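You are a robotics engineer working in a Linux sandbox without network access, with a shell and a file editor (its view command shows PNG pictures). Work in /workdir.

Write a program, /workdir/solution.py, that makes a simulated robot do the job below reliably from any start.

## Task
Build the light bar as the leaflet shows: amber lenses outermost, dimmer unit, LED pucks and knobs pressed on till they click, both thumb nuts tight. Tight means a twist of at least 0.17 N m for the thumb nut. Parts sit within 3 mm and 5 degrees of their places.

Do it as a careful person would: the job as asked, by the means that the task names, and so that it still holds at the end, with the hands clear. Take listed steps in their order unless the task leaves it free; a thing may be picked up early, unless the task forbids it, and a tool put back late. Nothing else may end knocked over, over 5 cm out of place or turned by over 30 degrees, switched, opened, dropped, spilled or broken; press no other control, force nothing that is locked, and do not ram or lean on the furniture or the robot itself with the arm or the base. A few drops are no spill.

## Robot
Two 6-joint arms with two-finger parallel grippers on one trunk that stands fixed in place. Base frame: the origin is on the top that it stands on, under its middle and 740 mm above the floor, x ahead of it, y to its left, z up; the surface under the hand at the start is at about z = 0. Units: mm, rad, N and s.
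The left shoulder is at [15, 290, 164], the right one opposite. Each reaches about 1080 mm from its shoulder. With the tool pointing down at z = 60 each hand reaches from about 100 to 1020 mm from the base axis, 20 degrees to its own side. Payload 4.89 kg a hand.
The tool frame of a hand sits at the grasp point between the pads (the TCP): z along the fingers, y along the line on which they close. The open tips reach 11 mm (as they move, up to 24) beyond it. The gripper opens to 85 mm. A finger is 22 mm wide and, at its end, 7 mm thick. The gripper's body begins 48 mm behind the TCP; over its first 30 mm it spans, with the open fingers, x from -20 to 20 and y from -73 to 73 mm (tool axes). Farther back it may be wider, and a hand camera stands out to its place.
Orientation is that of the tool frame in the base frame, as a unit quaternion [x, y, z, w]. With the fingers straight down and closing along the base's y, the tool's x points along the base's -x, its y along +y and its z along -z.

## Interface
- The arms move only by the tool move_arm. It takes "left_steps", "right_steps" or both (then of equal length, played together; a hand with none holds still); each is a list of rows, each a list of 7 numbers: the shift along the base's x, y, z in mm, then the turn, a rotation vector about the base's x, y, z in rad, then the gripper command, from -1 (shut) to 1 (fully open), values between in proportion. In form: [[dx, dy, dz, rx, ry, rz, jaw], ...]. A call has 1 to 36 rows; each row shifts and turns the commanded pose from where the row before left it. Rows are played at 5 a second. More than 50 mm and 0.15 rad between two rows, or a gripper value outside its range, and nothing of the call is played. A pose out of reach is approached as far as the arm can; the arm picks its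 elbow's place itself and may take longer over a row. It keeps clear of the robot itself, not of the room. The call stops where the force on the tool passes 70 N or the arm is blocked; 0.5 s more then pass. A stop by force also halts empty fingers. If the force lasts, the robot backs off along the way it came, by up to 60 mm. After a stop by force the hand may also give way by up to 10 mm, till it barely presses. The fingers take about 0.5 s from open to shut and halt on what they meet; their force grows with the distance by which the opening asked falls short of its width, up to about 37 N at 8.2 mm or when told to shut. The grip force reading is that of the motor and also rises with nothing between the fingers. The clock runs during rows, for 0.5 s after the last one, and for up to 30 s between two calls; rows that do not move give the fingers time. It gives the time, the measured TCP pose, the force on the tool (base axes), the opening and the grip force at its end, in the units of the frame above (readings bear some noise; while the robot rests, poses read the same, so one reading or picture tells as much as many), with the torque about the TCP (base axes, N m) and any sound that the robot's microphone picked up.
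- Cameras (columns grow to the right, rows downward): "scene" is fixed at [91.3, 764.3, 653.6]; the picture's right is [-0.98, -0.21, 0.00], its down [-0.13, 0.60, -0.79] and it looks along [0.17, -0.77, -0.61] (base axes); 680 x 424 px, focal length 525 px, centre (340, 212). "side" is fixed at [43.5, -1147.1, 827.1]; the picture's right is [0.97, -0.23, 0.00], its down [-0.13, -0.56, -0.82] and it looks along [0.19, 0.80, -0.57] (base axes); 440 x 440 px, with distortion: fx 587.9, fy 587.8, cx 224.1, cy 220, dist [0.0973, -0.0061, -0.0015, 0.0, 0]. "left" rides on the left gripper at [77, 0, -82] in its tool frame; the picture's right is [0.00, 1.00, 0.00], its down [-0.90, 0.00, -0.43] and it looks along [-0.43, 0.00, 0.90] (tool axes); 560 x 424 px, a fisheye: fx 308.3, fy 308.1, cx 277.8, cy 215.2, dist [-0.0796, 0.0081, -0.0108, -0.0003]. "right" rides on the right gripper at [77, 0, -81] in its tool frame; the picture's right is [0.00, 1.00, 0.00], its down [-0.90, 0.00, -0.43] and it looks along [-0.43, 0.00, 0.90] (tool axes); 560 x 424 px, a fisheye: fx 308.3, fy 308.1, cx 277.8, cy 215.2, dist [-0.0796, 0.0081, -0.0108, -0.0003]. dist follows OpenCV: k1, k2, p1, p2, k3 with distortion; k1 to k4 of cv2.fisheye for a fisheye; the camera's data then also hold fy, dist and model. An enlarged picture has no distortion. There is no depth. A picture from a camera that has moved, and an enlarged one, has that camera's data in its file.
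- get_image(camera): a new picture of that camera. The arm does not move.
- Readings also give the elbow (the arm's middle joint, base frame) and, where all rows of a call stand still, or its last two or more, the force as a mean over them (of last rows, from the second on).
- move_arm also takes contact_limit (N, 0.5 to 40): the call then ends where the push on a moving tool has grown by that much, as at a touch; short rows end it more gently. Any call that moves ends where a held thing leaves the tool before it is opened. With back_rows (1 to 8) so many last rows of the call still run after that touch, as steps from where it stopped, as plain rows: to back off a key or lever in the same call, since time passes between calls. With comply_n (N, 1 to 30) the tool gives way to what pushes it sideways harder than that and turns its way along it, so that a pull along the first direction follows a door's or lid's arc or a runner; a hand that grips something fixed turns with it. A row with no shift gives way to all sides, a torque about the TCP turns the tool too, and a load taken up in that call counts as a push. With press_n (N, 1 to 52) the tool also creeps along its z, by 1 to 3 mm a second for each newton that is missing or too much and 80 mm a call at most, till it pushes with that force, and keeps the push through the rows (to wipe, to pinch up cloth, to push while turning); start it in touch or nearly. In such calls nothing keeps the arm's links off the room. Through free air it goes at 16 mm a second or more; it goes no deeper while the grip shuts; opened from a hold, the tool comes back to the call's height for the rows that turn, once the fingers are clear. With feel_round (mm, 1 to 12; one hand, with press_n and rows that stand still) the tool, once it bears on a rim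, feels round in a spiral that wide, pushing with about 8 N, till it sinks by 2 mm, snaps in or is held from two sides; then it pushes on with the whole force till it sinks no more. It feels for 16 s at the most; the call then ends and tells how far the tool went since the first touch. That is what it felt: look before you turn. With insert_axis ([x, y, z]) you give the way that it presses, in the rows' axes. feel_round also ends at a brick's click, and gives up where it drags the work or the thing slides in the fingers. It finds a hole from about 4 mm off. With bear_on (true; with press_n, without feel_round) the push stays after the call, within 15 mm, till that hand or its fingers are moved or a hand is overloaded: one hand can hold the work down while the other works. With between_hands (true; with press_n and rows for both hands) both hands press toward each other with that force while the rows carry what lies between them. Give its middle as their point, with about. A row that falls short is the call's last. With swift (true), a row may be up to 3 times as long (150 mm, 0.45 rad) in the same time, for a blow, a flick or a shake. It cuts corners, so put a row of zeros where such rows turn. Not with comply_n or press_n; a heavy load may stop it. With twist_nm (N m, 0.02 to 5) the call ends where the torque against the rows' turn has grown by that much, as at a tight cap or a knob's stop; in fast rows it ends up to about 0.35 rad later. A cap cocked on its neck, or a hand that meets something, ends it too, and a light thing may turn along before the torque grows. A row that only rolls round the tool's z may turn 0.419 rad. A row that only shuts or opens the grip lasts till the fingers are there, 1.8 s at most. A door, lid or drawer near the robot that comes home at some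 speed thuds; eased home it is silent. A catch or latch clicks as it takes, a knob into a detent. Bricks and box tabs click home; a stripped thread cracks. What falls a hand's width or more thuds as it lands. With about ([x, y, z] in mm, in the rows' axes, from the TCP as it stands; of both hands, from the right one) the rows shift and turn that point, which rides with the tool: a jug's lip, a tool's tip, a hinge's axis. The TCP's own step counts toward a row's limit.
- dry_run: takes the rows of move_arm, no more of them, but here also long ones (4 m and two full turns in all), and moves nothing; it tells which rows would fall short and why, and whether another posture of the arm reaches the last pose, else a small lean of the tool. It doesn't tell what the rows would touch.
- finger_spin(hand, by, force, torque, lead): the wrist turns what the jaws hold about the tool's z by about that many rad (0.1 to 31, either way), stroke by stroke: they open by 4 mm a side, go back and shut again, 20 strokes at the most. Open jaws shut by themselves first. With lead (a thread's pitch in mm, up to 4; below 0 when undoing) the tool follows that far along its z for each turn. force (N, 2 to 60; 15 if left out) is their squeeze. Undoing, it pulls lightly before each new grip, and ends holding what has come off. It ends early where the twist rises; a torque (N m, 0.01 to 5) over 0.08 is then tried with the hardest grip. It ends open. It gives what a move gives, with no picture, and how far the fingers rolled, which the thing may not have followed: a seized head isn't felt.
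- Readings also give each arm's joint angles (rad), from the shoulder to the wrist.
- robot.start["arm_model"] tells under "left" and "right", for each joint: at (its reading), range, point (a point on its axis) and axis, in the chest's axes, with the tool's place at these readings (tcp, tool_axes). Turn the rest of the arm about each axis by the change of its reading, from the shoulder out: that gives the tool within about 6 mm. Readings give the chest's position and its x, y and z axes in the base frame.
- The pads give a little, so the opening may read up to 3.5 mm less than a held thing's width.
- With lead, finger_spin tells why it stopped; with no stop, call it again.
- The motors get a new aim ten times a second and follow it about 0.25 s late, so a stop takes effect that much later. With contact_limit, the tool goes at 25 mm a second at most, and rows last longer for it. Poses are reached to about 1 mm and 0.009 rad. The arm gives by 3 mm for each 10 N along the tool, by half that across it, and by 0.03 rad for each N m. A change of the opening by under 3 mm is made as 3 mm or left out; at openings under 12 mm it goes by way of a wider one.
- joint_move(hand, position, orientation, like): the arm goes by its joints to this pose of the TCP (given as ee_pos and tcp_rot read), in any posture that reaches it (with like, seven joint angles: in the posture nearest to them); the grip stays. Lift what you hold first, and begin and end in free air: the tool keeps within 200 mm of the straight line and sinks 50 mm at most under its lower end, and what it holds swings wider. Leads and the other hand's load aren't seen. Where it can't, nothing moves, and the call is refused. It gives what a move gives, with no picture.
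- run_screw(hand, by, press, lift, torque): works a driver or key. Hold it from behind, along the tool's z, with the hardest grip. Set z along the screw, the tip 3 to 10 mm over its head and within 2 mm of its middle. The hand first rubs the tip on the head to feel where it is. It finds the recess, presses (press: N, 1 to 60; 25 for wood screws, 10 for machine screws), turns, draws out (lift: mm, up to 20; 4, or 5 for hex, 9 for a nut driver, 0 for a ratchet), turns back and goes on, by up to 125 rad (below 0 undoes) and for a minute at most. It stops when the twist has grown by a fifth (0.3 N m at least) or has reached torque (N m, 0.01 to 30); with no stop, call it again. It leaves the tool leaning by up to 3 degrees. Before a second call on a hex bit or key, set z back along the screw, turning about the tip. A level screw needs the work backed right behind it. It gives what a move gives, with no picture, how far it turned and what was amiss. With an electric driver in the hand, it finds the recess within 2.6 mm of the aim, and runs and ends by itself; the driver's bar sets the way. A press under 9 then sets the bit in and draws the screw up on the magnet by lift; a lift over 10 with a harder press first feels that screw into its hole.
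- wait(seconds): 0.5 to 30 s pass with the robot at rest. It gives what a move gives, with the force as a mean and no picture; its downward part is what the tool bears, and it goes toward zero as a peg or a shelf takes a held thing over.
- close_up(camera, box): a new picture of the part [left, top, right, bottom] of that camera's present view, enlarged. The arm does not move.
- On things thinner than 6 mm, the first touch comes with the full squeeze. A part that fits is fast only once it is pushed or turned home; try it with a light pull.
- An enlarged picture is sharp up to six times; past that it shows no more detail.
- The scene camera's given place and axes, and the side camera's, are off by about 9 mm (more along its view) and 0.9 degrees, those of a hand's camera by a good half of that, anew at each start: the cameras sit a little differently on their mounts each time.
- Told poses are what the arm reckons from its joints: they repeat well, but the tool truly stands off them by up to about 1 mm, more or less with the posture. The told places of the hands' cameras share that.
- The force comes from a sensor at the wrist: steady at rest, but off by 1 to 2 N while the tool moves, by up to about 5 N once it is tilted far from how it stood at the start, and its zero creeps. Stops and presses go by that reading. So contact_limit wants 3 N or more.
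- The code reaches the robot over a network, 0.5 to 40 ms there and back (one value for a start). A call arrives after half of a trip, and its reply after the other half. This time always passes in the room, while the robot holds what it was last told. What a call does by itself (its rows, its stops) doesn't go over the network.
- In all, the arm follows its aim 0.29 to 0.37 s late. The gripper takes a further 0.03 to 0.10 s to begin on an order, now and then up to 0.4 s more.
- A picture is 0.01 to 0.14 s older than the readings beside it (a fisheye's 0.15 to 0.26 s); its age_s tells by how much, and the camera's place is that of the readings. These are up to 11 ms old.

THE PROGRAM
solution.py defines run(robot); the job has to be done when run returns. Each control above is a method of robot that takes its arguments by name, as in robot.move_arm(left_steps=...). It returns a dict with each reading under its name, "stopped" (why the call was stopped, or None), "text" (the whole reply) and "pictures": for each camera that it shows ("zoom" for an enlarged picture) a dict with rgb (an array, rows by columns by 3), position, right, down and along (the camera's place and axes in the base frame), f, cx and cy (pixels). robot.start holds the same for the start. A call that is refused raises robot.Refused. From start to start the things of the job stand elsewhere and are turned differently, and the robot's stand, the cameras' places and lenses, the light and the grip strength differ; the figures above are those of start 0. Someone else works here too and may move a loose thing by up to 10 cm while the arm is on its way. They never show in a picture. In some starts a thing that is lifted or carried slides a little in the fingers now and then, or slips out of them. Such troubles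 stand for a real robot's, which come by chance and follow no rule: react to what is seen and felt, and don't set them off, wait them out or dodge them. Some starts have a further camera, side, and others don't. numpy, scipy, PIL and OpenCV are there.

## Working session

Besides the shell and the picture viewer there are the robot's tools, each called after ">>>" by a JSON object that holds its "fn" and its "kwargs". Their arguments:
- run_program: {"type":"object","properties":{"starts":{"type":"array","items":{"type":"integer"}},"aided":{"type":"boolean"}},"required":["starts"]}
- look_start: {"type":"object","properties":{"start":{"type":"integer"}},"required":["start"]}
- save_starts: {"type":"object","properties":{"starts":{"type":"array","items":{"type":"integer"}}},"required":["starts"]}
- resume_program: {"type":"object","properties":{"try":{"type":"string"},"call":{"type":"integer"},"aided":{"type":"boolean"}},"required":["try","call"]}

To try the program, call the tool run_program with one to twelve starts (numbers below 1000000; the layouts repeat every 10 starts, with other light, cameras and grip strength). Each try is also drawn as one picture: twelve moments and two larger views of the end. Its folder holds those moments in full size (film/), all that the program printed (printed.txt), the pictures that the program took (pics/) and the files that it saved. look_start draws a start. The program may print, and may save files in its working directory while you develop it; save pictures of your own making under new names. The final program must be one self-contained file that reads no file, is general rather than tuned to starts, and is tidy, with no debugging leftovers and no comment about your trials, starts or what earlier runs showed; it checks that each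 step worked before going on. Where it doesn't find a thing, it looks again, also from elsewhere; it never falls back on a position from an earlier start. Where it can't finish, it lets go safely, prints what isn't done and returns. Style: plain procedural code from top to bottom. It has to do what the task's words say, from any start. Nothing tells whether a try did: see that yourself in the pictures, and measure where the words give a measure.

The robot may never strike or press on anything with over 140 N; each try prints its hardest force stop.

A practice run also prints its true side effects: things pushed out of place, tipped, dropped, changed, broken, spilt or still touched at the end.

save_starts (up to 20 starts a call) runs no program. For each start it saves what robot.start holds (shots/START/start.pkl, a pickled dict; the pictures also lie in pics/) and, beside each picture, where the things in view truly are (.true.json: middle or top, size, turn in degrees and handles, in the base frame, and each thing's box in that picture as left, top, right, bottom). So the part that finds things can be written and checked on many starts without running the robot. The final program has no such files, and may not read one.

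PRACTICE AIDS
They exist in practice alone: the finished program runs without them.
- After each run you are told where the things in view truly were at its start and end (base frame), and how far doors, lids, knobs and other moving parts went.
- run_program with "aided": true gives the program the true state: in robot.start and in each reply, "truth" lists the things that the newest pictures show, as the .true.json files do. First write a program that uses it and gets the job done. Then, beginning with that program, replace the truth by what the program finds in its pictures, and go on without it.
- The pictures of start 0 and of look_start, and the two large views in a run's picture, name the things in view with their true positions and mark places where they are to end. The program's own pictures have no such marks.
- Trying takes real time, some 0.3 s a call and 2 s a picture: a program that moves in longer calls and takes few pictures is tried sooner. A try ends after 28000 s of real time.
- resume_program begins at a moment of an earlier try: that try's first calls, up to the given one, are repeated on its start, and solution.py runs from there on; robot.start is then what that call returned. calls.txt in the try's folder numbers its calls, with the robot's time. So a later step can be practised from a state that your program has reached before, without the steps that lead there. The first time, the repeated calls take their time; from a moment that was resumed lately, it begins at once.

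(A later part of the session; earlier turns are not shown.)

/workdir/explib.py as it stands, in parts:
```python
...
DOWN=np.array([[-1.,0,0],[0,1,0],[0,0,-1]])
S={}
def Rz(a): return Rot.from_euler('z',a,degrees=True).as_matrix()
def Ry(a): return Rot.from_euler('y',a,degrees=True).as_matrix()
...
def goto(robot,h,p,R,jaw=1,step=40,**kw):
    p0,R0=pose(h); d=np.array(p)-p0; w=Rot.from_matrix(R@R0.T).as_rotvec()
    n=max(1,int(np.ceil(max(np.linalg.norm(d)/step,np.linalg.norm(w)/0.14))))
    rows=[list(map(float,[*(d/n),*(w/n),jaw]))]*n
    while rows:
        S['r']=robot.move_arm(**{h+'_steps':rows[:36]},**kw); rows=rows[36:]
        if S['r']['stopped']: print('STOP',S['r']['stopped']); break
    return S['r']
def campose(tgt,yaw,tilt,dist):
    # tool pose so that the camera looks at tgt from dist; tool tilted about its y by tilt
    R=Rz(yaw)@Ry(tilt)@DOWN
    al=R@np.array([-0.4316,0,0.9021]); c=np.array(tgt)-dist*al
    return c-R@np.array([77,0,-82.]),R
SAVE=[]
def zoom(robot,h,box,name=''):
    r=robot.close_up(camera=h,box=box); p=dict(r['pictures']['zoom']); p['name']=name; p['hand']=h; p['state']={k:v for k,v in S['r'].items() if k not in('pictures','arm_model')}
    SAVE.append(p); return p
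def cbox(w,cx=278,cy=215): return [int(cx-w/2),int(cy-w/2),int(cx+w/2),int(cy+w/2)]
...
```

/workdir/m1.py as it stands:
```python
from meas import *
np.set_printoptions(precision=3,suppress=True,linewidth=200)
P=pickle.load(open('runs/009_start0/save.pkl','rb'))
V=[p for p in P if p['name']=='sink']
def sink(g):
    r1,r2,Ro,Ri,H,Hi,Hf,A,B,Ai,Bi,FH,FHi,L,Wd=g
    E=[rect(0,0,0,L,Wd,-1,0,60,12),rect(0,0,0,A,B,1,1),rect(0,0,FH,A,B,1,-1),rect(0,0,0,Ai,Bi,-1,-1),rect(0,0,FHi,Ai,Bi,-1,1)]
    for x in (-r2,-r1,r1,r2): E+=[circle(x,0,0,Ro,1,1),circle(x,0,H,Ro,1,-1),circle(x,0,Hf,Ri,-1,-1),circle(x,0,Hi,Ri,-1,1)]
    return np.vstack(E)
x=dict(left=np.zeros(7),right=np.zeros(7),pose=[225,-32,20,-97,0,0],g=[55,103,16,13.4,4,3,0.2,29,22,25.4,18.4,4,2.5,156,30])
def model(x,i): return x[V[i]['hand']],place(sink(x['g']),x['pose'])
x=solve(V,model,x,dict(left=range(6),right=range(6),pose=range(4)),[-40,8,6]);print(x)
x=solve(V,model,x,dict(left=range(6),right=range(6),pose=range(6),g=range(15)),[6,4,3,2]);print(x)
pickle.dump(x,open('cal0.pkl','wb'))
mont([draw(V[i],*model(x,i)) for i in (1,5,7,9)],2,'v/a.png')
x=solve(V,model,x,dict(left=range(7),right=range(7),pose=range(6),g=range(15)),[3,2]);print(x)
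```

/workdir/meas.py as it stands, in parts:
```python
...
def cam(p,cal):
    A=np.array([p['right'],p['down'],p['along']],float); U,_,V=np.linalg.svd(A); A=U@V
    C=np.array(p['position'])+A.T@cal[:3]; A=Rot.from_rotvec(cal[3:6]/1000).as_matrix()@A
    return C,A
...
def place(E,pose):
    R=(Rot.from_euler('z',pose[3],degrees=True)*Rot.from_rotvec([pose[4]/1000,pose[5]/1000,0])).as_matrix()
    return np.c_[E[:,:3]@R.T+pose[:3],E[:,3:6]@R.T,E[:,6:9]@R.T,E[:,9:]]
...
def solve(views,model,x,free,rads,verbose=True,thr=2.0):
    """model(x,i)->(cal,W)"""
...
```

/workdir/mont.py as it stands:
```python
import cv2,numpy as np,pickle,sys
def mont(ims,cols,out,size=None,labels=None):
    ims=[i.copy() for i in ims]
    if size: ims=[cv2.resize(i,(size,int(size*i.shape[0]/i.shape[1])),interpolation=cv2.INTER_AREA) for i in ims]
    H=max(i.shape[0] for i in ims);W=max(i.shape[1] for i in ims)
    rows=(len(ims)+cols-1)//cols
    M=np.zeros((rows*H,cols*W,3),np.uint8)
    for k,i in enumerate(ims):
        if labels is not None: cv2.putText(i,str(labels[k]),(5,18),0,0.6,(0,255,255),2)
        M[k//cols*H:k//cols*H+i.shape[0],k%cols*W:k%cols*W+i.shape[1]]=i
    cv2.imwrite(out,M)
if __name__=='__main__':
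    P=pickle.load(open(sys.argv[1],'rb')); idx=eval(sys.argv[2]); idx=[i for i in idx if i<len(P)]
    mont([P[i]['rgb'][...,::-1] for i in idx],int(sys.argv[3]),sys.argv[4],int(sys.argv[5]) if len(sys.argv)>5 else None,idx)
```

View /workdir/v/a.png

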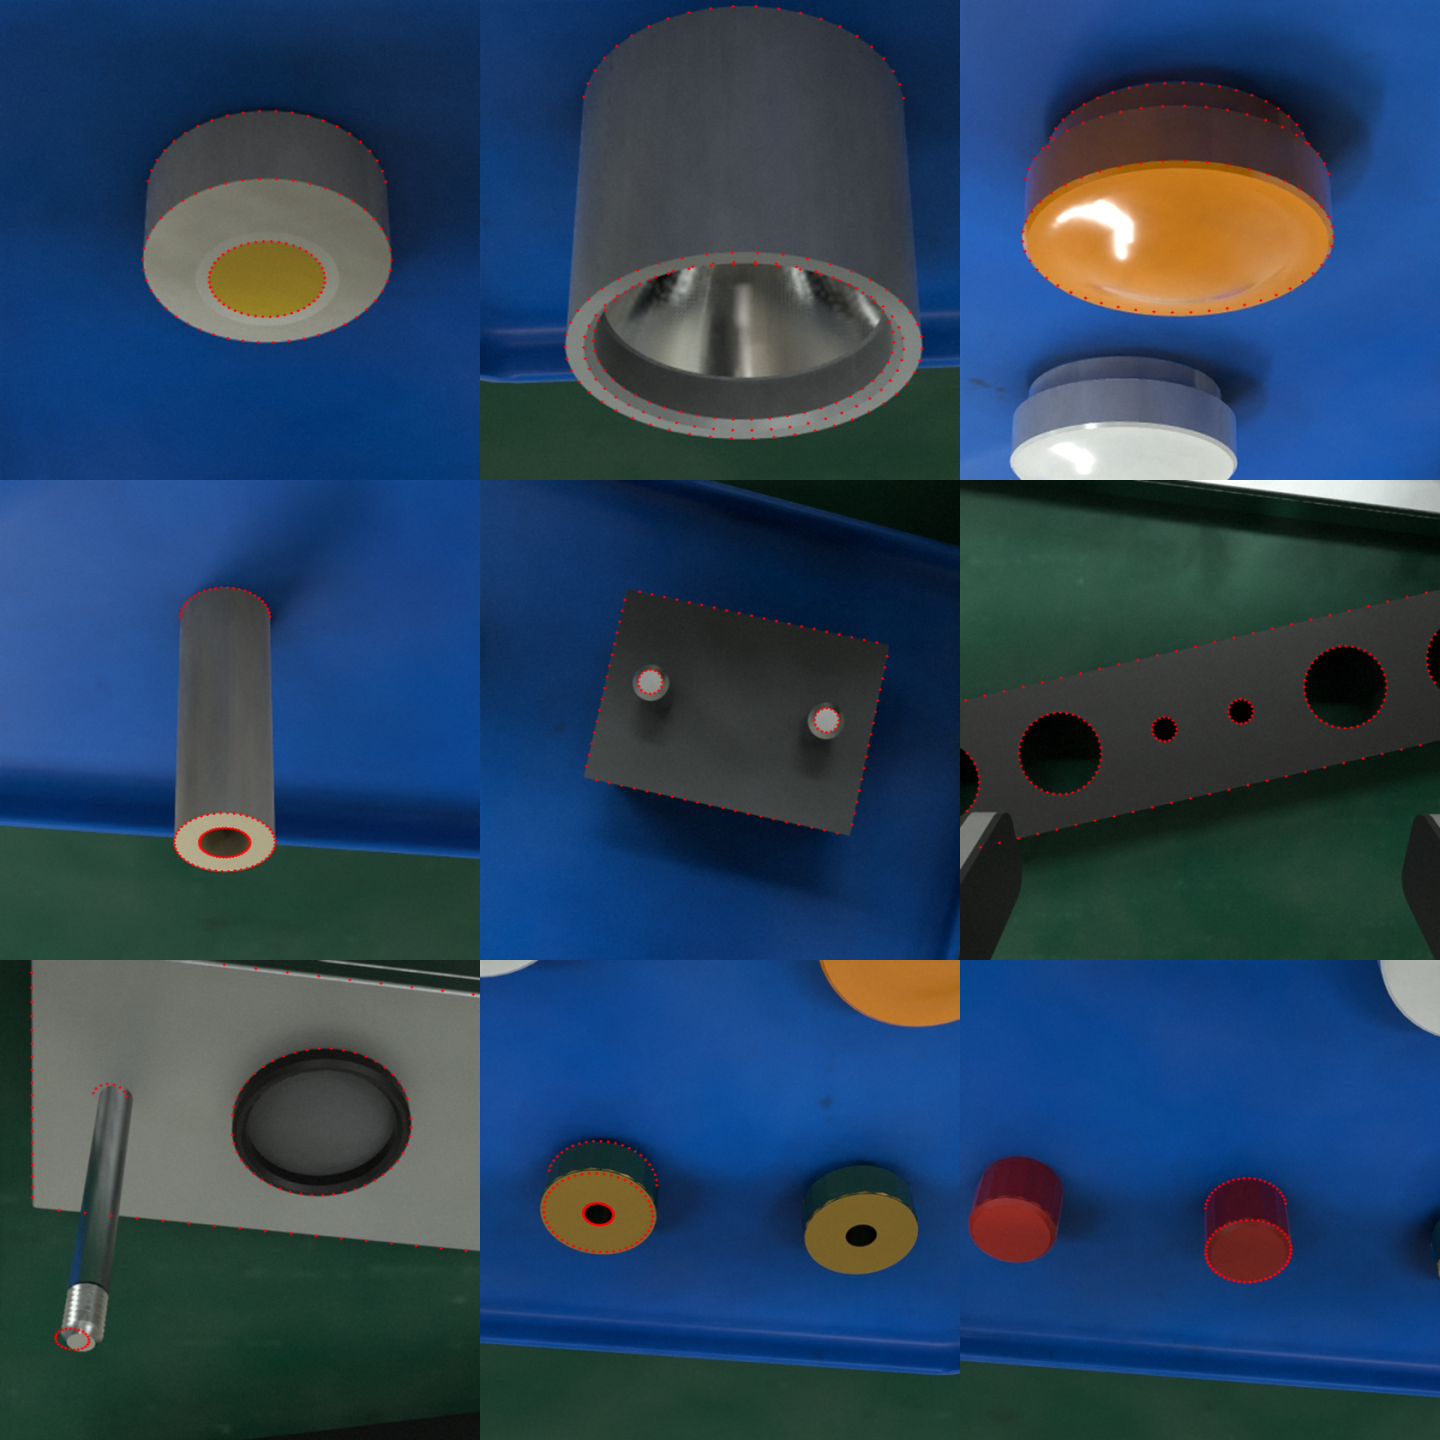

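```bash
cd /workdir; python3 -c "
import pickle,numpy as np
np.set_printoptions(precision=2,suppress=True,linewidth=220)
L=pickle.load(open('runs/008_start0/save.pkl','rb'))
C=np.array([l[0] for l in L]);P=np.array([l[1]['left_ee_pos'] for l in L])-[240,20,150]
E=P-C[:,:3]
def four(Q,Z,name):
    g=np.arange(-2.2,2.21,0.02)
    K=np.stack(np.meshgrid(g,g[g>-.01],indexing='ij'),-1).reshape(-1,2); K=K[np.linalg.norm(K,axis=1)>0.3]
    A=np.abs((np.exp(2j*np.pi*K@Q.T)*Z).mean(1))/np.abs(Z).mean(); i=A.argmax(); print(name,K[i],A[i])
s=slice(150,210)
D=np.diff(P[149:210],axis=0)
four(D[:,:2],np.ones(60),'diff'); four(P[s,:2],np.ones(60),'abs')
for k in range(2): four(C[s,:2],E[s,k]-E[s,k].mean(),'err vs cmd')
g=np.arange(0.3,3,0.005)
for nm,q in (('z abs',P[s,2]),('z diff',D[:,2])):
    A=np.abs(np.exp(2j*np.pi*g[:,None]*q).mean(1)); print(nm,g[A.argmax()],A.max())
A=np.abs((np.exp(2j*np.pi*g[:,None]*C[s,2])*(E[s,2]-E[s,2].mean())).mean(1))/E[s,2].std(); print(g[A.argmax()],A.max())
for k in range(3): print('corr with step',np.corrcoef(np.diff(C[149:210,k]),E[s,k])[0,1],'auto',np.corrcoef(E[150:209,k],E[151:210,k])[0,1])
print(np.c_[C[:50,0],P[:50]].T)
print(np.c_[C[100:150,2],P[100:150]].T)
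print(P[210:240].T)
"
```

```text
diff [1.06 0.26] 0.40699675181087436
abs [-2.02  1.86] 0.3764154320387152
err vs cmd [-1.1   2.08] 0.45986010660169685
err vs cmd [-2.1   1.06] 0.4786372961860072
z abs 0.9500000000000006 0.27670479502022477
z diff 0.9550000000000005 0.2989034412627727
1.465000000000001 0.254113865052629
corr with step -0.18136937544929715 auto 0.06261181357101979
corr with step 0.0446097303810981 auto 0.24546384079771572
corr with step -0.13294556332328342 auto -0.1847081852584947
[[ 0.2  0.4  0.6  0.8  1.   1.2  1.4  1.6  1.8  2.   2.2  2.4  2.6  2.8  3.   3.2  3.4  3.6  3.8  4.   4.2  4.4  4.6  4.8  5.   4.8  4.6  4.4  4.2  4.   3.8  3.6  3.4  3.2  3.   2.8  2.6  2.4  2.2  2.   1.8  1.6  1.4
   1.2  1.   0.8  0.6  0.4  0.2 -0. ]
 [-0.2 -0.2  0.9  0.8  0.8  0.8  0.8  1.7  1.7  1.7  1.7  1.7  2.8  2.6  2.6  2.6  3.3  3.2  3.2  3.2  4.3  4.3  4.3  4.3  4.3  4.3  4.3  4.3  4.3  4.3  3.5  3.7  3.7  3.7  2.7  2.7  2.7  2.7  2.7  1.6  1.7  1.6  1.6
   1.6  0.9  1.   1.   1.  -0.1 -0.1]
 [ 0.4  0.5  0.7  0.8  0.8  0.8  0.8  0.9  1.   1.   1.   1.   0.2  0.3  0.3  0.3  0.6  0.5  0.6  0.6  0.6  0.6  0.7  0.6  0.6  0.7  0.6  0.7  0.7  0.6  0.5  0.5  0.5  0.5  0.3  0.2  0.2  0.2  0.2  0.   0.   0.   0.
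   0.   0.6  0.6  0.6  0.6  0.4  0.4]
 [-0.1 -0.1 -0.1 -0.1 -0.1 -0.1 -0.1 -0.2 -0.2 -0.2 -0.2 -0.2  0.1  0.1  0.1  0.1  0.   0.   0.   0.   0.   0.   0.   0.   0.   0.   0.   0.   0.   0.   0.  -0.1  0.   0.  -0.2 -0.2 -0.2 -0.2 -0.2 -0.3 -0.3 -0.3 -0.3
  -0.3 -0.2 -0.3 -0.3 -0.3 -0.3 -0.3]]
[[ 0.2  0.4  0.6  0.8  1.   1.2  1.4  1.6  1.8  2.   2.2  2.4  2.6  2.8  3.   3.2  3.4  3.6  3.8  4.   4.2  4.4  4.6  4.8  5.   4.8  4.6  4.4  4.2  4.   3.8  3.6  3.4  3.2  3.   2.8  2.6  2.4  2.2  2.   1.8  1.6  1.4
   1.2  1.   0.8  0.6  0.4  0.2 -0. ]
 [ 0.   0.   0.   0.   0.  -0.1 -0.1 -0.1 -0.1 -0.1 -0.1 -0.1 -0.1 -0.1 -0.1  0.   0.   0.1  0.   0.1  0.   0.   0.   0.   0.   0.   0.   0.   0.2  0.1  0.1  0.1  0.1  0.2  0.1  0.1  0.1  0.1 -0.1 -0.1 -0.1 -0.1 -0.1
   0.3  0.3  0.3  0.3  0.3  0.   0. ]
 [ 0.7  0.7  0.7  0.7  0.7  0.7  0.7  0.7  0.7  0.7  0.4  0.4  0.4  0.4  0.4  0.7  0.7  0.7  0.7  0.7  0.5  0.5  0.5  0.5  0.6  0.6  0.6  0.6  0.7  0.7  0.7  0.7  0.7  0.5  0.5  0.5  0.5  0.5  0.6  0.6  0.6  0.6  0.6
   0.7  0.7  0.7  0.7  0.7  0.5  0.5]
 [ 0.4  0.4  0.4  0.4  0.4  1.5  1.5  1.5  1.5  1.5  2.3  2.3  2.3  2.3  2.3  3.3  3.3  3.3  3.3  3.3  4.3  4.3  4.3  4.3  5.5  5.3  5.3  5.3  3.9  3.9  3.9  3.9  3.9  2.8  2.8  2.8  2.8  2.8  1.7  1.7  1.7  1.7  1.7
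   0.7  0.7  0.7  0.7  0.7 -0.1 -0.1]]
[[-0.5 -0.2  0.  -0.4 -0.4 -0.6 -0.5 -0.4 -0.4 -0.6 -0.7  0.1 -0.4 -0.3 -0.6 -0.4 -0.5 -0.5 -0.5 -0.3 -0.2 -0.5 -0.6 -0.9 -0.7 -0.7 -0.7 -0.6 -0.9 -0.7]
 [-0.5 -0.4 -0.3 -0.4 -0.4 -0.5  0.7 -0.3 -0.5  0.   0.  -0.3  0.  -0.3  0.  -0.4 -0.4 -0.4 -0.1  0.   0.  -0.4  0.2  0.  -0.1  0.1  0.1  0.2  0.4 -0.4]
 [ 0.3  0.2  0.3  0.1  0.1  0.   0.1 -0.1  0.  -0.4 -0.6  0.4 -0.5 -0.5 -0.3 -0.2 -0.2 -0.3 -0.5  0.   0.   0.  -0.1 -0.2 -0.2 -0.3 -0.3 -0.2 -0.5 -0.7]]
```

```bash
cd /workdir; cat > e7.py <<'EOF'
def run(robot):
    S['r']=robot.start
    def z(h,b,n=''):
        robot.wait(seconds=0.5); zoom(robot,h,b,n)
    goto(robot,'left',[370,130,350],Ry(10)@DOWN)
    z('left',[128,0,428,300]); zoom(robot,'left',[110,20,446,260]); zoom(robot,'left',[110,240,230,360]);zoom(robot,'left',[330,240,450,360]); zoom(robot,'left',[120,104,440,424])
    goto(robot,'left',[330,100,250],Ry(45)@DOWN); z('left',cbox(250,278,150))
    goto(robot,'left',[330,200,250],Rz(-60)@DOWN)
    goto(robot,'left',[200,200,200],Rz(-130)@Ry(-20)@DOWN); z('left',cbox(250,278,200))
    goto(robot,'left',[330,200,250],Rz(-60)@DOWN)
    goto(robot,'left',[370,400,350],Ry(10)@DOWN); z('left',[128,0,428,300])
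    goto(robot,'right',[370,-400,350],Ry(10)@DOWN); z('right',[128,0,428,300])
    goto(robot,'left',[400,345,200],Ry(50)@DOWN); z('left',cbox(200,278,130))
    # the right hand looks at the left gripper
    goto(robot,'left',[350,60,250],Rz(-90)@DOWN,jaw=-0.3)
    p,R=campose([350,60,280],90,-60,300); print(p)
    goto(robot,'right',[350,-300,300],Rz(90)@DOWN)
    goto(robot,'right',p,R); z('right',cbox(200))
    goto(robot,'left',[350,60,250],Rz(0)@DOWN,jaw=-0.3); z('right',cbox(260))
    pickle.dump(SAVE,open('save.pkl','wb'))
EOF
cat explib.py e7.py > solution.py
```

```text
(no output)
```

>>> {"fn": "run_program", "kwargs": {"starts": [0]}}

```text
start 0: the program ran to its end; ended at 37 s after 32 calls; force stops 0; side effects: none; picture: runs/010_start0/film.png
truly, at the start (base frame, mm): heat sink middle [225.0, -32.0, 40.0], turned -97.0 degrees; reflector cup middle [286.0, 355.0, 21.0], turned -85.0 degrees; amber lens middle [225.0, -285.0, 13.0], turned -97.0 degrees; reflector cup middle [358.0, 363.0, 21.0], turned -85.0 degrees; opal lens middle [287.0, -368.0, 13.0], turned -97.0 degrees; reflector cup middle [362.0, 291.0, 21.0], turned -85.0 degrees; opal lens middle [214.0, -357.0, 13.0], turned -97.0 degrees; reflector cup middle [371.0, 218.0, 21.0], turned -85.0 degrees; amber lens middle [298.0, -293.0, 13.0], turned -97.0 degrees; light bar cover middle [354.0, -39.0, 23.0], turned -77.0 degrees; spacer sleeve middle [205.0, -432.0, 25.0], turned -97.0 degrees; spacer sleeve middle [264.0, -440.0, 25.0], turned -97.0 degrees; dimmer unit middle [211.0, 345.0, 32.0], turned -82.0 degrees; led puck middle [215.0, 267.0, 10.0], turned -85.0 degrees; led puck middle [224.0, 204.0, 10.0], turned -85.0 degrees; led puck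 middle [292.0, 207.0, 10.0], turned -85.0 degrees
truly, at the end (base frame, mm): heat sink middle [225.0, -32.0, 40.0], turned -97.0 degrees; reflector cup middle [286.0, 355.0, 21.0], turned -85.0 degrees; amber lens middle [225.0, -285.0, 13.0], turned -97.0 degrees; reflector cup middle [358.0, 363.0, 21.0], turned -85.0 degrees; opal lens middle [287.0, -368.0, 13.0], turned -97.0 degrees; reflector cup middle [362.0, 291.0, 21.0], turned -85.0 degrees; opal lens middle [214.0, -357.0, 13.0], turned -97.0 degrees; reflector cup middle [371.0, 218.0, 21.0], turned -85.0 degrees; amber lens middle [298.0, -293.0, 13.0], turned -97.0 degrees; light bar cover middle [354.0, -39.0, 23.0], turned -77.0 degrees; spacer sleeve middle [205.0, -432.0, 25.0], turned -97.0 degrees; spacer sleeve middle [264.0, -440.0, 25.0], turned -97.0 degrees; dimmer unit middle [211.0, 345.0, 32.0], turned -82.0 degrees; led puck middle [215.0, 267.0, 10.0], turned -85.0 degrees; led puck middle [224.0, 204.0, 10.0], turned -85.0 degrees; led puck middle [292.0, 207.0, 10.0], turned -85.0 degrees
[ 350.         -129.59837192  328.86598681]
```

```bash
cd /workdir; python3 mont.py runs/010_start0/save.pkl "range(12)" 4 v/a.png 440
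```

```text
(no output)
```

View /workdir/v/a.png

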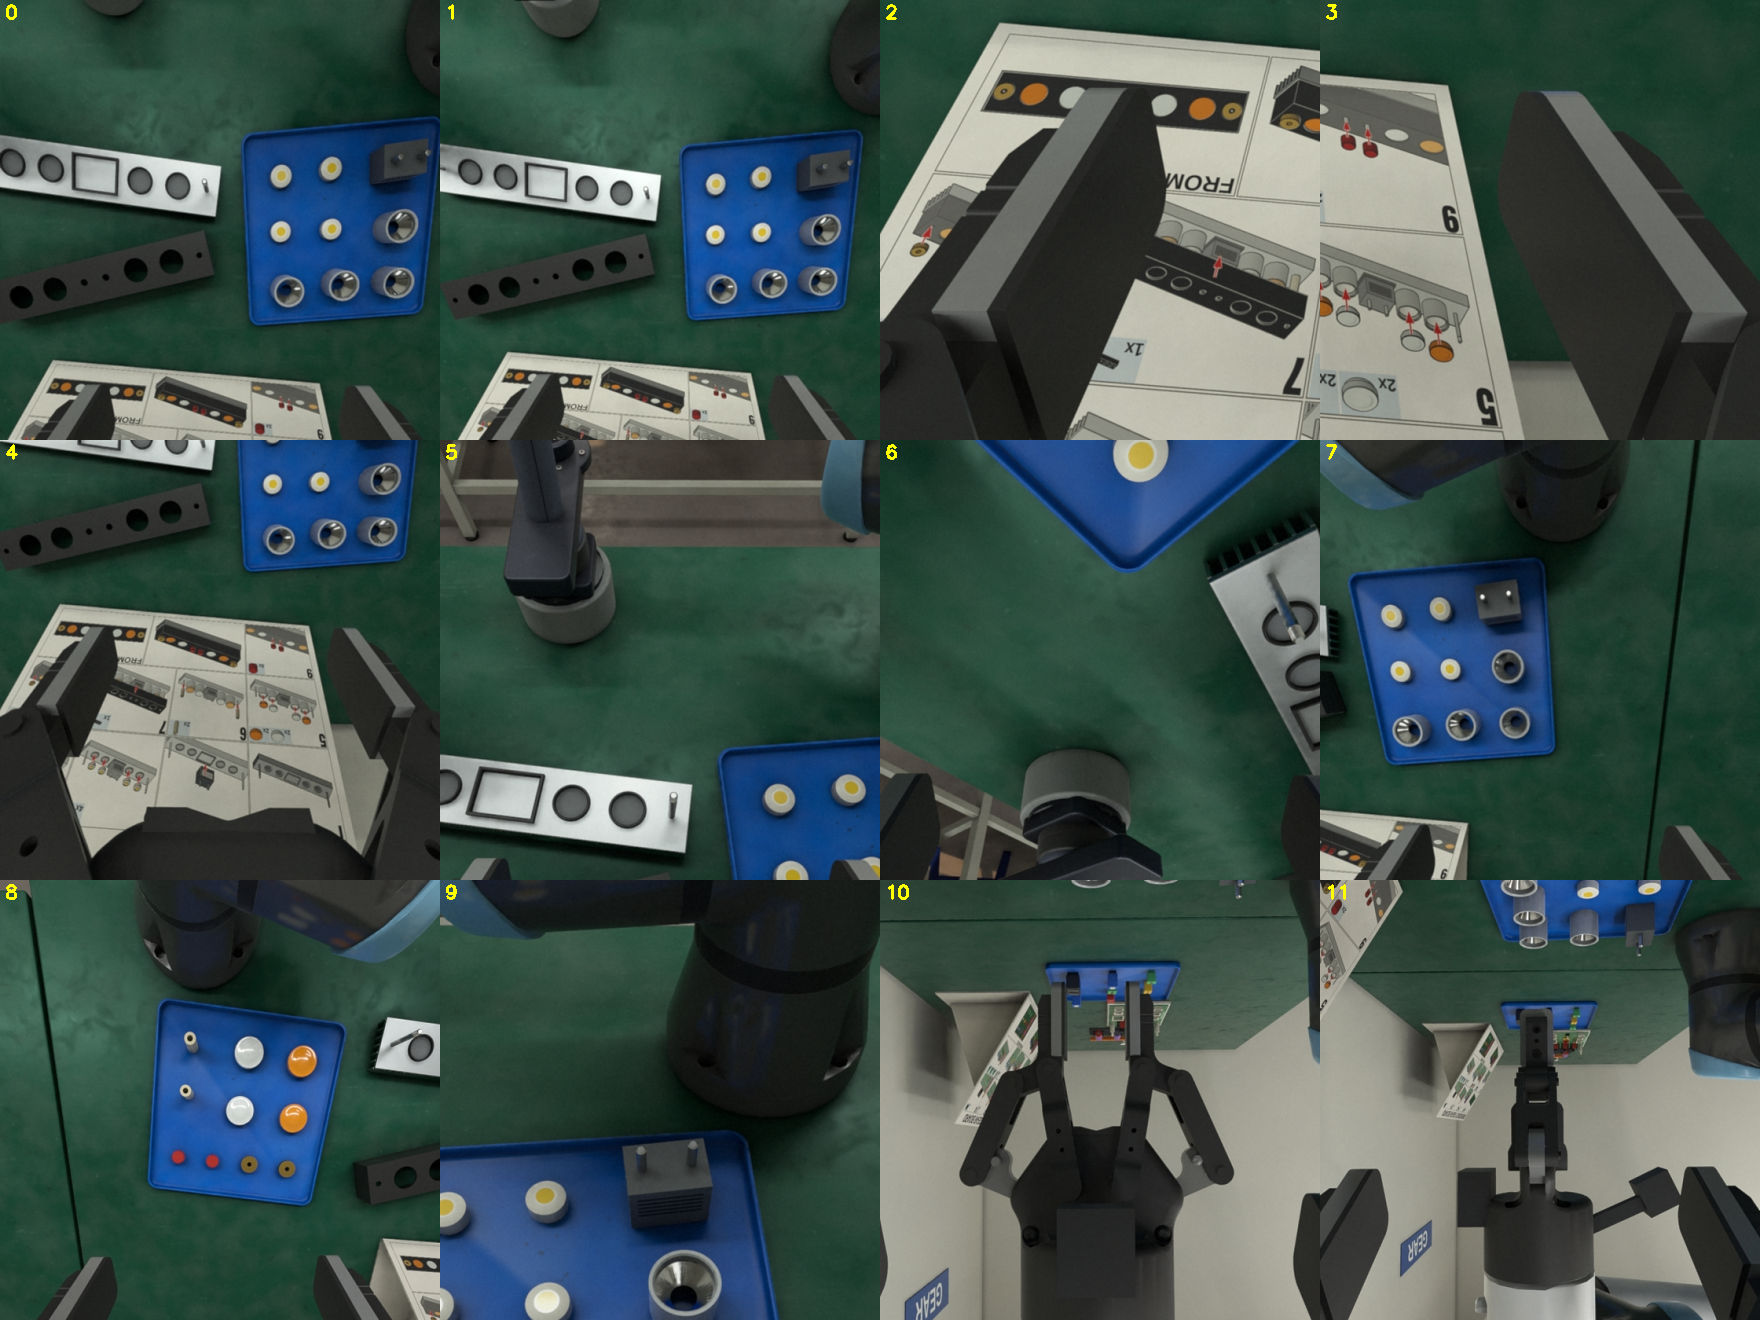

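```bash
cd /workdir; cat > m3.py <<'EOF'
from meas import *
np.set_printoptions(precision=2,suppress=True,linewidth=200)
P=pickle.load(open('runs/010_start0/save.pkl','rb'))
cal=pickle.load(open('cal0.pkl','rb'))
def ray(p,u,v):
    C,A=cam(p,cal[p['hand']]); return C,A.T@[(u-p['cx']+.5)/p['f'],(v-p['cy']+.5)/p['f'],1]
def hit(p,u,v,ax,val):
    C,d=ray(p,u,v); return C+d*(val-C[ax])/d[ax]
k=560/440
print('post foot',[hit(P[5],(u-440)*k,(v-440)*k,2,0) for u,v in ((567,643),(521,612),(615,600))],[hit(P[6],(u-880)*k,(v-440)*k,2,0) for u,v in ((1078,749),(1025,772),(1130,775))])
print('bracket',[hit(P[5],(u-440)*k,(v-440)*k,2,z) for z in (100,130) for u,v in ((505,578),(575,586))])
print('leaf foot',[hit(P[4],u*k,(v-440)*k,2,0) for u,v in ((60,605),(309,625))])
for u,v in ((1066,982),(1052,982),(1040,995),(1038,1063),(1003,1070),(960,1170),(975,1185),(1012,1195),(1020,1240),(1095,1127),(1127,982),(1233,1170)):
    print('side',hit(P[10],(u-880)*k,(v-880)*k,1,60-11)-[350,60,250])
for u,v in ((1521,1010),(1553,1010),(1515,1070),(1558,1070),(1509,1110),(1565,1110),(1486,1200),(1592,1200),(1458,1170),(1458,1225),(1630,1180),(1660,1168),(1678,1200),(1648,1216)):
    print('front',hit(P[11],(u-1320)*k,(v-880)*k,1,60)-[350,60,250])
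# finger corners in tool frame at x=+11
def tool(p):
    s=p['state'];h=p['hand']; return np.array(s[h+'_ee_pos']),Rot.from_quat(s[h+'_tcp_rot']).as_matrix()
for i,pts in ((2,((1147,88),(1115,89),(997,311),(934,309),(989,338))),(3,((1546,91),(1580,92),(1692,310),(1746,312),(1690,341)))):
    for u,v in pts:
        C,d=ray(P[i],(u-440*i)*k,v*k); o,R=tool(P[i]); C=R.T@(C-o); d=R.T@d
        print(i,C+d*(11-C[0])/d[0])
for p in P[:10]:
    o,R=tool(p); A=np.array([p['right'],p['down'],p['along']]); print(R.T@(p['position']-o),(A@R).round(4).ravel()*100,p['f'],p['cx'],p['cy'])
EOF
python3 m3.py; python3 -c "
import pickle,numpy as np
from scipy.spatial.transform import Rotation as Rot
for h in ('left','right'):
  L=[]
  for i in range(20):
    s=pickle.load(open(f'shots/{i}/start.pkl','rb')); p=s['pictures'][h]; R=Rot.from_quat(s[h+'_tcp_rot']).as_matrix(); A=np.array([p['right'],p['down'],p['along']])
    L.append(np.r_[R.T@(p['position']-s[h+'_ee_pos']),(A@R)[2]])
  print(np.mean(L,0).round(4),np.std(L,0).round(4))
"
```

```text
post foot [array([49.95,  0.4 ,  0.  ]), array([  9.32, -52.65,   0.  ]), array([-7.22, 48.79,  0.  ])] [array([32.52, 34.95,  0.  ]), array([-30.57,  40.33,   0.  ]), array([ 43.38, -27.62,   0.  ])]
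bracket [array([ 66.04, -27.32, 100.  ]), array([ 74.27,  29.88, 100.  ]), array([ 97.35, -12.69, 130.  ]), array([104.62,  37.81, 130.  ])]
leaf foot [array([ 488.97, -139.37,    0.  ]), array([522.84, 285.27,   0.  ])]
side [ 14.36 -11.   -22.94]
side [ 21.24 -11.   -23.01]
side [ 27.13 -11.   -16.59]
side [ 28.12 -11.    16.96]
side [ 45.16 -11.    20.24]
side [ 65.7  -11.    68.47]
side [ 58.42 -11.    75.69]
side [ 40.61 -11.    80.56]
side [ 36.73 -11.   101.88]
side [  0.6  -11.    48.27]
side [-15.56 -11.   -22.66]
side [-65.41 -11.    69.34]
front [ 11.07  -0.   -30.02]
front [-11.75  -0.   -29.8 ]
front [15.5  -0.   13.06]
front [-14.88  -0.    13.31]
front [19.8  -0.   41.32]
front [-19.51  -0.    41.61]
front [ 35.89  -0.   103.62]
front [-37.48  -0.   104.03]
front [55.45 -0.   82.88]
front [ 55.23  -0.   120.55]
front [-64.   -0.   90.5]
front [-84.95  -0.    82.38]
front [-96.78  -0.   104.36]
front [-75.85  -0.   115.12]
2 [ 11.   -40.78   6.84]
2 [ 11.   -44.79   6.59]
2 [ 11.   -42.63 -26.87]
2 [ 11.  -48.4 -26.7]
2 [ 11.   -41.9  -29.62]
3 [11.   44.17  6.92]
3 [11.   48.49  6.74]
3 [ 11.    43.8  -26.53]
3 [ 11.    48.59 -26.7 ]
3 [ 11.    41.78 -29.74]
[ 76.31  -0.05 -81.98] [ -0.   100.    -0.01 -90.29  -0.01 -42.98 -42.98   0.01  90.29] 379.1 279.3 420.6
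[ 76.31  -0.05 -81.98] [ -0.   100.    -0.01 -90.29  -0.01 -42.98 -42.98   0.01  90.29] 346.0 279.3 413.5
[ 76.31  -0.05 -81.98] [ -0.   100.    -0.01 -90.29  -0.01 -42.98 -42.98   0.01  90.29] 1015.1 719.4 -72.1
[ 76.31  -0.05 -81.98] [ -0.   100.    -0.01 -90.29  -0.01 -42.98 -42.98   0.01  90.29] 995.2 -171.2 -68.4
[ 76.31  -0.05 -81.98] [ -0.   100.    -0.01 -90.29  -0.01 -42.98 -42.98   0.01  90.29] 354.0 274.1 173.6
[ 77.12   0.05 -81.86] [ -0.06 100.    -0.03 -90.16  -0.07 -43.27 -43.26   0.    90.15] 520.7 279.2 437.9
[ 76.84   0.13 -81.87] [  0.07  99.99   0.06 -90.27   0.08 -43.04 -43.04  -0.02  90.26] 578.7 279.3 319.0
[ 76.87  -0.36 -81.83] [ -0.06 100.    -0.19 -90.21  -0.13 -43.15 -43.14   0.14  90.22] 379.1 279.3 420.6
[ 76.65  -0.4  -82.3 ] [  0.07 100.    -0.05 -90.43   0.04 -42.7  -42.7    0.07  90.43] 379.1 279.3 420.6
[ 77.44   0.4  -81.81] [ -0.08 100.     0.16 -90.14   0.   -43.3  -43.3   -0.18  90.14] 684.3 279.2 522.0
[ 7.68202e+01 -2.43000e-02 -8.18749e+01 -4.30300e-01 -2.00000e-04
  9.02700e-01] [0.206  0.168  0.1579 0.0011 0.001  0.0005]
[ 7.69728e+01 -3.99000e-02 -8.16442e+01 -4.30600e-01  0.00000e+00
  9.02500e-01] [0.4356 0.3593 0.1685 0.0011 0.0009 0.0005]
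```

```bash
cd /workdir; cat > e8.py <<'EOF'
def run(robot):
    S['r']=robot.start
    goto(robot,'left',[420,107,330],DOWN)
    tgt=np.array([225,-45,120.]); R=Rz(-90)@DOWN
    goto(robot,'left',tgt,R)
    c=np.zeros(6); t=time.time()
    def step(d):
        nonlocal c
        c=c+d
        S['r']=robot.move_arm(left_steps=[[*map(float,d),1]]+[[0,0,0,0,0,0,1]]*2); zoom(robot,'left',cbox(200),c.copy())
    for d in [0.2]*12+[-0.2]*12:
        v=np.zeros(6); v[0]=d; step(v)
    rng=np.random.default_rng(0)
    for k in range(20):
        v=np.zeros(6); v[:3]=rng.uniform(-4,4,3); step(v-c)
    print(time.time()-t)
    pickle.dump(SAVE,open('save.pkl','wb'))
EOF
cat explib.py e8.py > solution.py
```

```text
(no output)
```

>>> {"fn": "run_program", "kwargs": {"starts": [0]}}

```text
start 0: the program ran to its end; ended at 61 s after 90 calls; force stops 0; side effects: none; picture: runs/011_start0/film.png
truly, at the start (base frame, mm): heat sink middle [225.0, -32.0, 40.0], turned -97.0 degrees; reflector cup middle [286.0, 355.0, 21.0], turned -85.0 degrees; amber lens middle [225.0, -285.0, 13.0], turned -97.0 degrees; reflector cup middle [358.0, 363.0, 21.0], turned -85.0 degrees; opal lens middle [287.0, -368.0, 13.0], turned -97.0 degrees; reflector cup middle [362.0, 291.0, 21.0], turned -85.0 degrees; opal lens middle [214.0, -357.0, 13.0], turned -97.0 degrees; reflector cup middle [371.0, 218.0, 21.0], turned -85.0 degrees; amber lens middle [298.0, -293.0, 13.0], turned -97.0 degrees; light bar cover middle [354.0, -39.0, 23.0], turned -77.0 degrees; spacer sleeve middle [205.0, -432.0, 25.0], turned -97.0 degrees; spacer sleeve middle [264.0, -440.0, 25.0], turned -97.0 degrees; dimmer unit middle [211.0, 345.0, 32.0], turned -82.0 degrees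; led puck middle [215.0, 267.0, 10.0], turned -85.0 degrees; led puck middle [224.0, 204.0, 10.0], turned -85.0 degrees; led puck middle [292.0, 207.0, 10.0], turned -85.0 degrees
truly, at the end (base frame, mm): heat sink middle [225.0, -32.0, 40.0], turned -97.0 degrees; reflector cup middle [286.0, 355.0, 21.0], turned -85.0 degrees; amber lens middle [225.0, -285.0, 13.0], turned -97.0 degrees; reflector cup middle [358.0, 363.0, 21.0], turned -85.0 degrees; opal lens middle [287.0, -368.0, 13.0], turned -97.0 degrees; reflector cup middle [362.0, 291.0, 21.0], turned -85.0 degrees; opal lens middle [214.0, -357.0, 13.0], turned -97.0 degrees; reflector cup middle [371.0, 218.0, 21.0], turned -85.0 degrees; amber lens middle [298.0, -293.0, 13.0], turned -97.0 degrees; light bar cover middle [354.0, -39.0, 23.0], turned -77.0 degrees; spacer sleeve middle [205.0, -432.0, 25.0], turned -97.0 degrees; spacer sleeve middle [264.0, -440.0, 25.0], turned -97.0 degrees; dimmer unit middle [211.0, 345.0, 32.0], turned -82.0 degrees; led puck middle [215.0, 267.0, 10.0], turned -85.0 degrees; led puck middle [224.0, 204.0, 10.0], turned -85.0 degrees; led puck middle [292.0, 207.0, 10.0], turned -85.0 degrees
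31.893081665039062
```

```bash
cd /workdir; cat > m4.py <<'EOF'
from meas import *
exec(open('m1.py').read().split('x=dict')[0].split("V=[")[1].split('\n',1)[1])
np.set_printoptions(precision=2,suppress=True,linewidth=200)
P=pickle.load(open('runs/011_start0/save.pkl','rb'))
cal=pickle.load(open('cal0.pkl','rb')); E=sink(cal['g'])
T=[]
for p in P:
    x=solve([p],lambda x,i:(cal['left'],place(E,x['pose'])),dict(pose=cal['pose']),dict(pose=range(3)),[6,3,2],False)
    T.append(np.r_[p['name'][:3],p['state']['left_ee_pos'],p['position'],x['pose'][:3],np.array(p['along'][:2])*1000,p['right'][1]*1000])
T=np.array(T); T-=T[0]
print('cmd | ee-cmd | cam-cmd | sink seen'); print(np.c_[T[:,:3],T[:,3:6]-T[:,:3],T[:,6:9]-T[:,:3],T[:,9:]])
EOF
python3 m4.py
```

```text
cmd | ee-cmd | cam-cmd | sink seen
[[ 0.    0.    0.    0.    0.    0.    0.    0.    0.    0.    0.    0.    0.    0.    0.  ]
 [ 0.2   0.    0.   -0.2   0.    0.   -0.2   0.    0.    0.01 -0.    0.01  0.    0.    0.  ]
 [ 0.4   0.    0.   -0.4   0.    0.   -0.4   0.    0.    0.   -0.    0.02  0.    0.   -0.1 ]
 [ 0.6   0.    0.    0.4   0.3   0.2   0.4   0.1   0.2   0.05 -0.09  0.26  0.1   0.1  -0.1 ]
 [ 0.8   0.    0.    0.2   0.3   0.2   0.2   0.1   0.2   0.07 -0.09  0.23  0.1   0.1  -0.2 ]
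 [ 1.    0.    0.    0.    0.3   0.2   0.    0.1   0.2   0.07 -0.1   0.23  0.1   0.1  -0.1 ]
 [ 1.2   0.    0.   -0.2   0.3   0.2  -0.2   0.1   0.2   0.06 -0.09  0.23  0.1   0.1  -0.1 ]
 [ 1.4   0.    0.   -0.4   0.3   0.2  -0.4   0.1   0.2   0.07 -0.09  0.23  0.1   0.1  -0.1 ]
 [ 1.6   0.    0.    0.4   0.5   0.    0.5   0.3   0.3   0.2  -0.1   0.4   0.2   0.1   0.1 ]
 [ 1.8   0.    0.    0.2   0.5   0.1   0.3   0.3   0.4   0.23 -0.1   0.48  0.2   0.1   0.1 ]
 [ 2.    0.    0.    0.    0.5   0.1   0.1   0.3   0.4   0.23 -0.1   0.47  0.2   0.1   0.1 ]
 [ 2.2   0.    0.   -0.2   0.5   0.1  -0.1   0.3   0.4   0.23 -0.09  0.48  0.2   0.1   0.1 ]
 [ 2.    0.    0.    0.    0.5   0.1   0.1   0.3   0.4   0.23 -0.08  0.46  0.2   0.1   0.1 ]
 [ 1.8   0.    0.    0.2   0.5   0.1   0.3   0.3   0.4   0.23 -0.09  0.47  0.2   0.1   0.1 ]
 [ 1.6   0.    0.    0.4   0.5   0.1   0.5   0.3   0.4   0.23 -0.09  0.47  0.2   0.1   0.1 ]
 [ 1.4   0.    0.    0.6   0.5   0.1   0.7   0.3   0.4   0.23 -0.09  0.48  0.2   0.1   0.1 ]
 [ 1.2   0.    0.   -0.4   0.2   0.   -0.3  -0.1   0.2   0.   -0.3   0.3   0.1   0.   -0.3 ]
 [ 1.    0.    0.   -0.2   0.2  -0.1  -0.1  -0.1   0.2   0.   -0.31  0.32  0.1   0.   -0.2 ]
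 [ 0.8   0.    0.    0.    0.2  -0.1   0.1  -0.1   0.2  -0.   -0.3   0.32  0.1   0.   -0.2 ]
 [ 0.6   0.    0.    0.2   0.2  -0.1   0.3  -0.1   0.2  -0.   -0.3   0.32  0.1   0.   -0.2 ]
 [ 0.4   0.    0.    0.4   0.2  -0.1   0.5  -0.1   0.2  -0.   -0.3   0.31  0.1   0.   -0.2 ]
 [ 0.2   0.    0.    0.1   0.    0.   -0.    0.    0.    0.03 -0.03  0.18  0.1  -0.1  -0.1 ]
 [ 0.    0.    0.    0.3   0.    0.    0.2   0.   -0.1   0.   -0.04  0.12  0.1  -0.1   0.  ]
 [-0.2   0.    0.    0.5   0.   -0.1   0.4   0.   -0.1   0.01 -0.04  0.13  0.1  -0.1   0.  ]
 [ 0.9  -1.84 -3.67 -0.2   0.04 -0.23 -0.1  -0.06  0.07  0.1   0.    0.42 -0.1  -0.1  -0.1 ]
 [-4.07  2.51  3.3   0.37 -0.11  0.1   0.47 -0.11  0.1   0.08 -0.11  0.11  0.    0.   -0.1 ]
 [ 0.65  1.84  0.35  0.25 -0.04 -0.25  0.45 -0.14 -0.05  0.13 -0.06  0.23  0.3   0.3   0.5 ]
 [ 3.28  2.53 -3.98 -0.48 -0.13 -0.12 -0.28 -0.43  0.08  0.12 -0.17  0.21  0.2  -0.1   0.  ]
 [ 2.66 -3.73  1.84  0.04  0.13 -0.04  0.14  0.13  0.16  0.09  0.03  0.43 -0.1   0.3  -0.4 ]
 [-2.79  2.91  0.33 -0.11  0.09  0.17 -0.11 -0.31  0.37  0.18 -0.21  0.11  0.1   0.1   0.  ]
 [-1.8  -0.62 -3.77 -0.5   0.02  0.17 -0.3  -0.48  0.27  0.09 -0.12  0.24  0.3   0.1  -0.1 ]
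 [-3.21  1.36  1.18  0.41  0.04 -0.18  0.51 -0.16 -0.08  0.06 -0.11  0.23  0.1   0.   -0.3 ]
 [ 0.72 -0.93  3.98  0.18 -0.17  0.02 -0.02 -0.37  0.22 -0.12 -0.11  0.3   0.3   0.2   0.  ]
 [ 3.65  1.48  1.2  -0.25  0.22 -0.5  -0.05  0.02 -0.1   0.16 -0.06  0.34  0.2   0.1  -0.1 ]
 [ 1.31 -0.89 -2.92 -0.01 -0.01 -0.08 -0.21 -0.11  0.22  0.06 -0.21  0.4   0.1  -0.2  -0.2 ]
 [ 1.57  0.2  -1.52  0.23  0.4  -0.48  0.33  0.1  -0.38  0.12 -0.08  0.13  0.3   0.    0.  ]
 [-0.31  3.12  3.47  0.51  0.08 -0.57  0.81 -0.02 -0.17  0.31 -0.01  0.2   0.1   0.1   0.1 ]
 [-1.34  0.57 -1.43 -0.06  0.23  0.43 -0.06 -0.07  0.63  0.07 -0.23  0.33  0.   -0.2  -0.2 ]
 [ 0.55 -1.3  -0.87  0.25 -0.   -0.13  0.25 -0.3   0.07  0.03 -0.08  0.31  0.1   0.2   0.  ]
 [ 2.92 -2.18  0.99 -0.12  0.28 -0.09 -0.02 -0.02  0.31 -0.08 -0.15  0.46 -0.2   0.2  -0.2 ]
 [-3.53  2.66  2.3  -0.27 -0.26 -0.2  -0.27 -0.36  0.    0.01 -0.1   0.22  0.   -0.1  -0.6 ]
 [-2.29  3.01 -3.53 -0.11 -0.31 -0.27 -0.01 -0.61 -0.07 -0.12 -0.33  0.35  0.1  -0.1   0.  ]
 [-1.51 -2.8  -0.4  -0.39  0.1  -0.2  -0.39 -0.    0.1   0.08 -0.14  0.3  -0.2   0.1  -0.3 ]
 [ 2.17 -2.15 -3.58  0.03 -0.55 -0.02 -0.07 -0.85  0.28 -0.09 -0.18  0.26  0.1   0.   -0.2 ]]
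```

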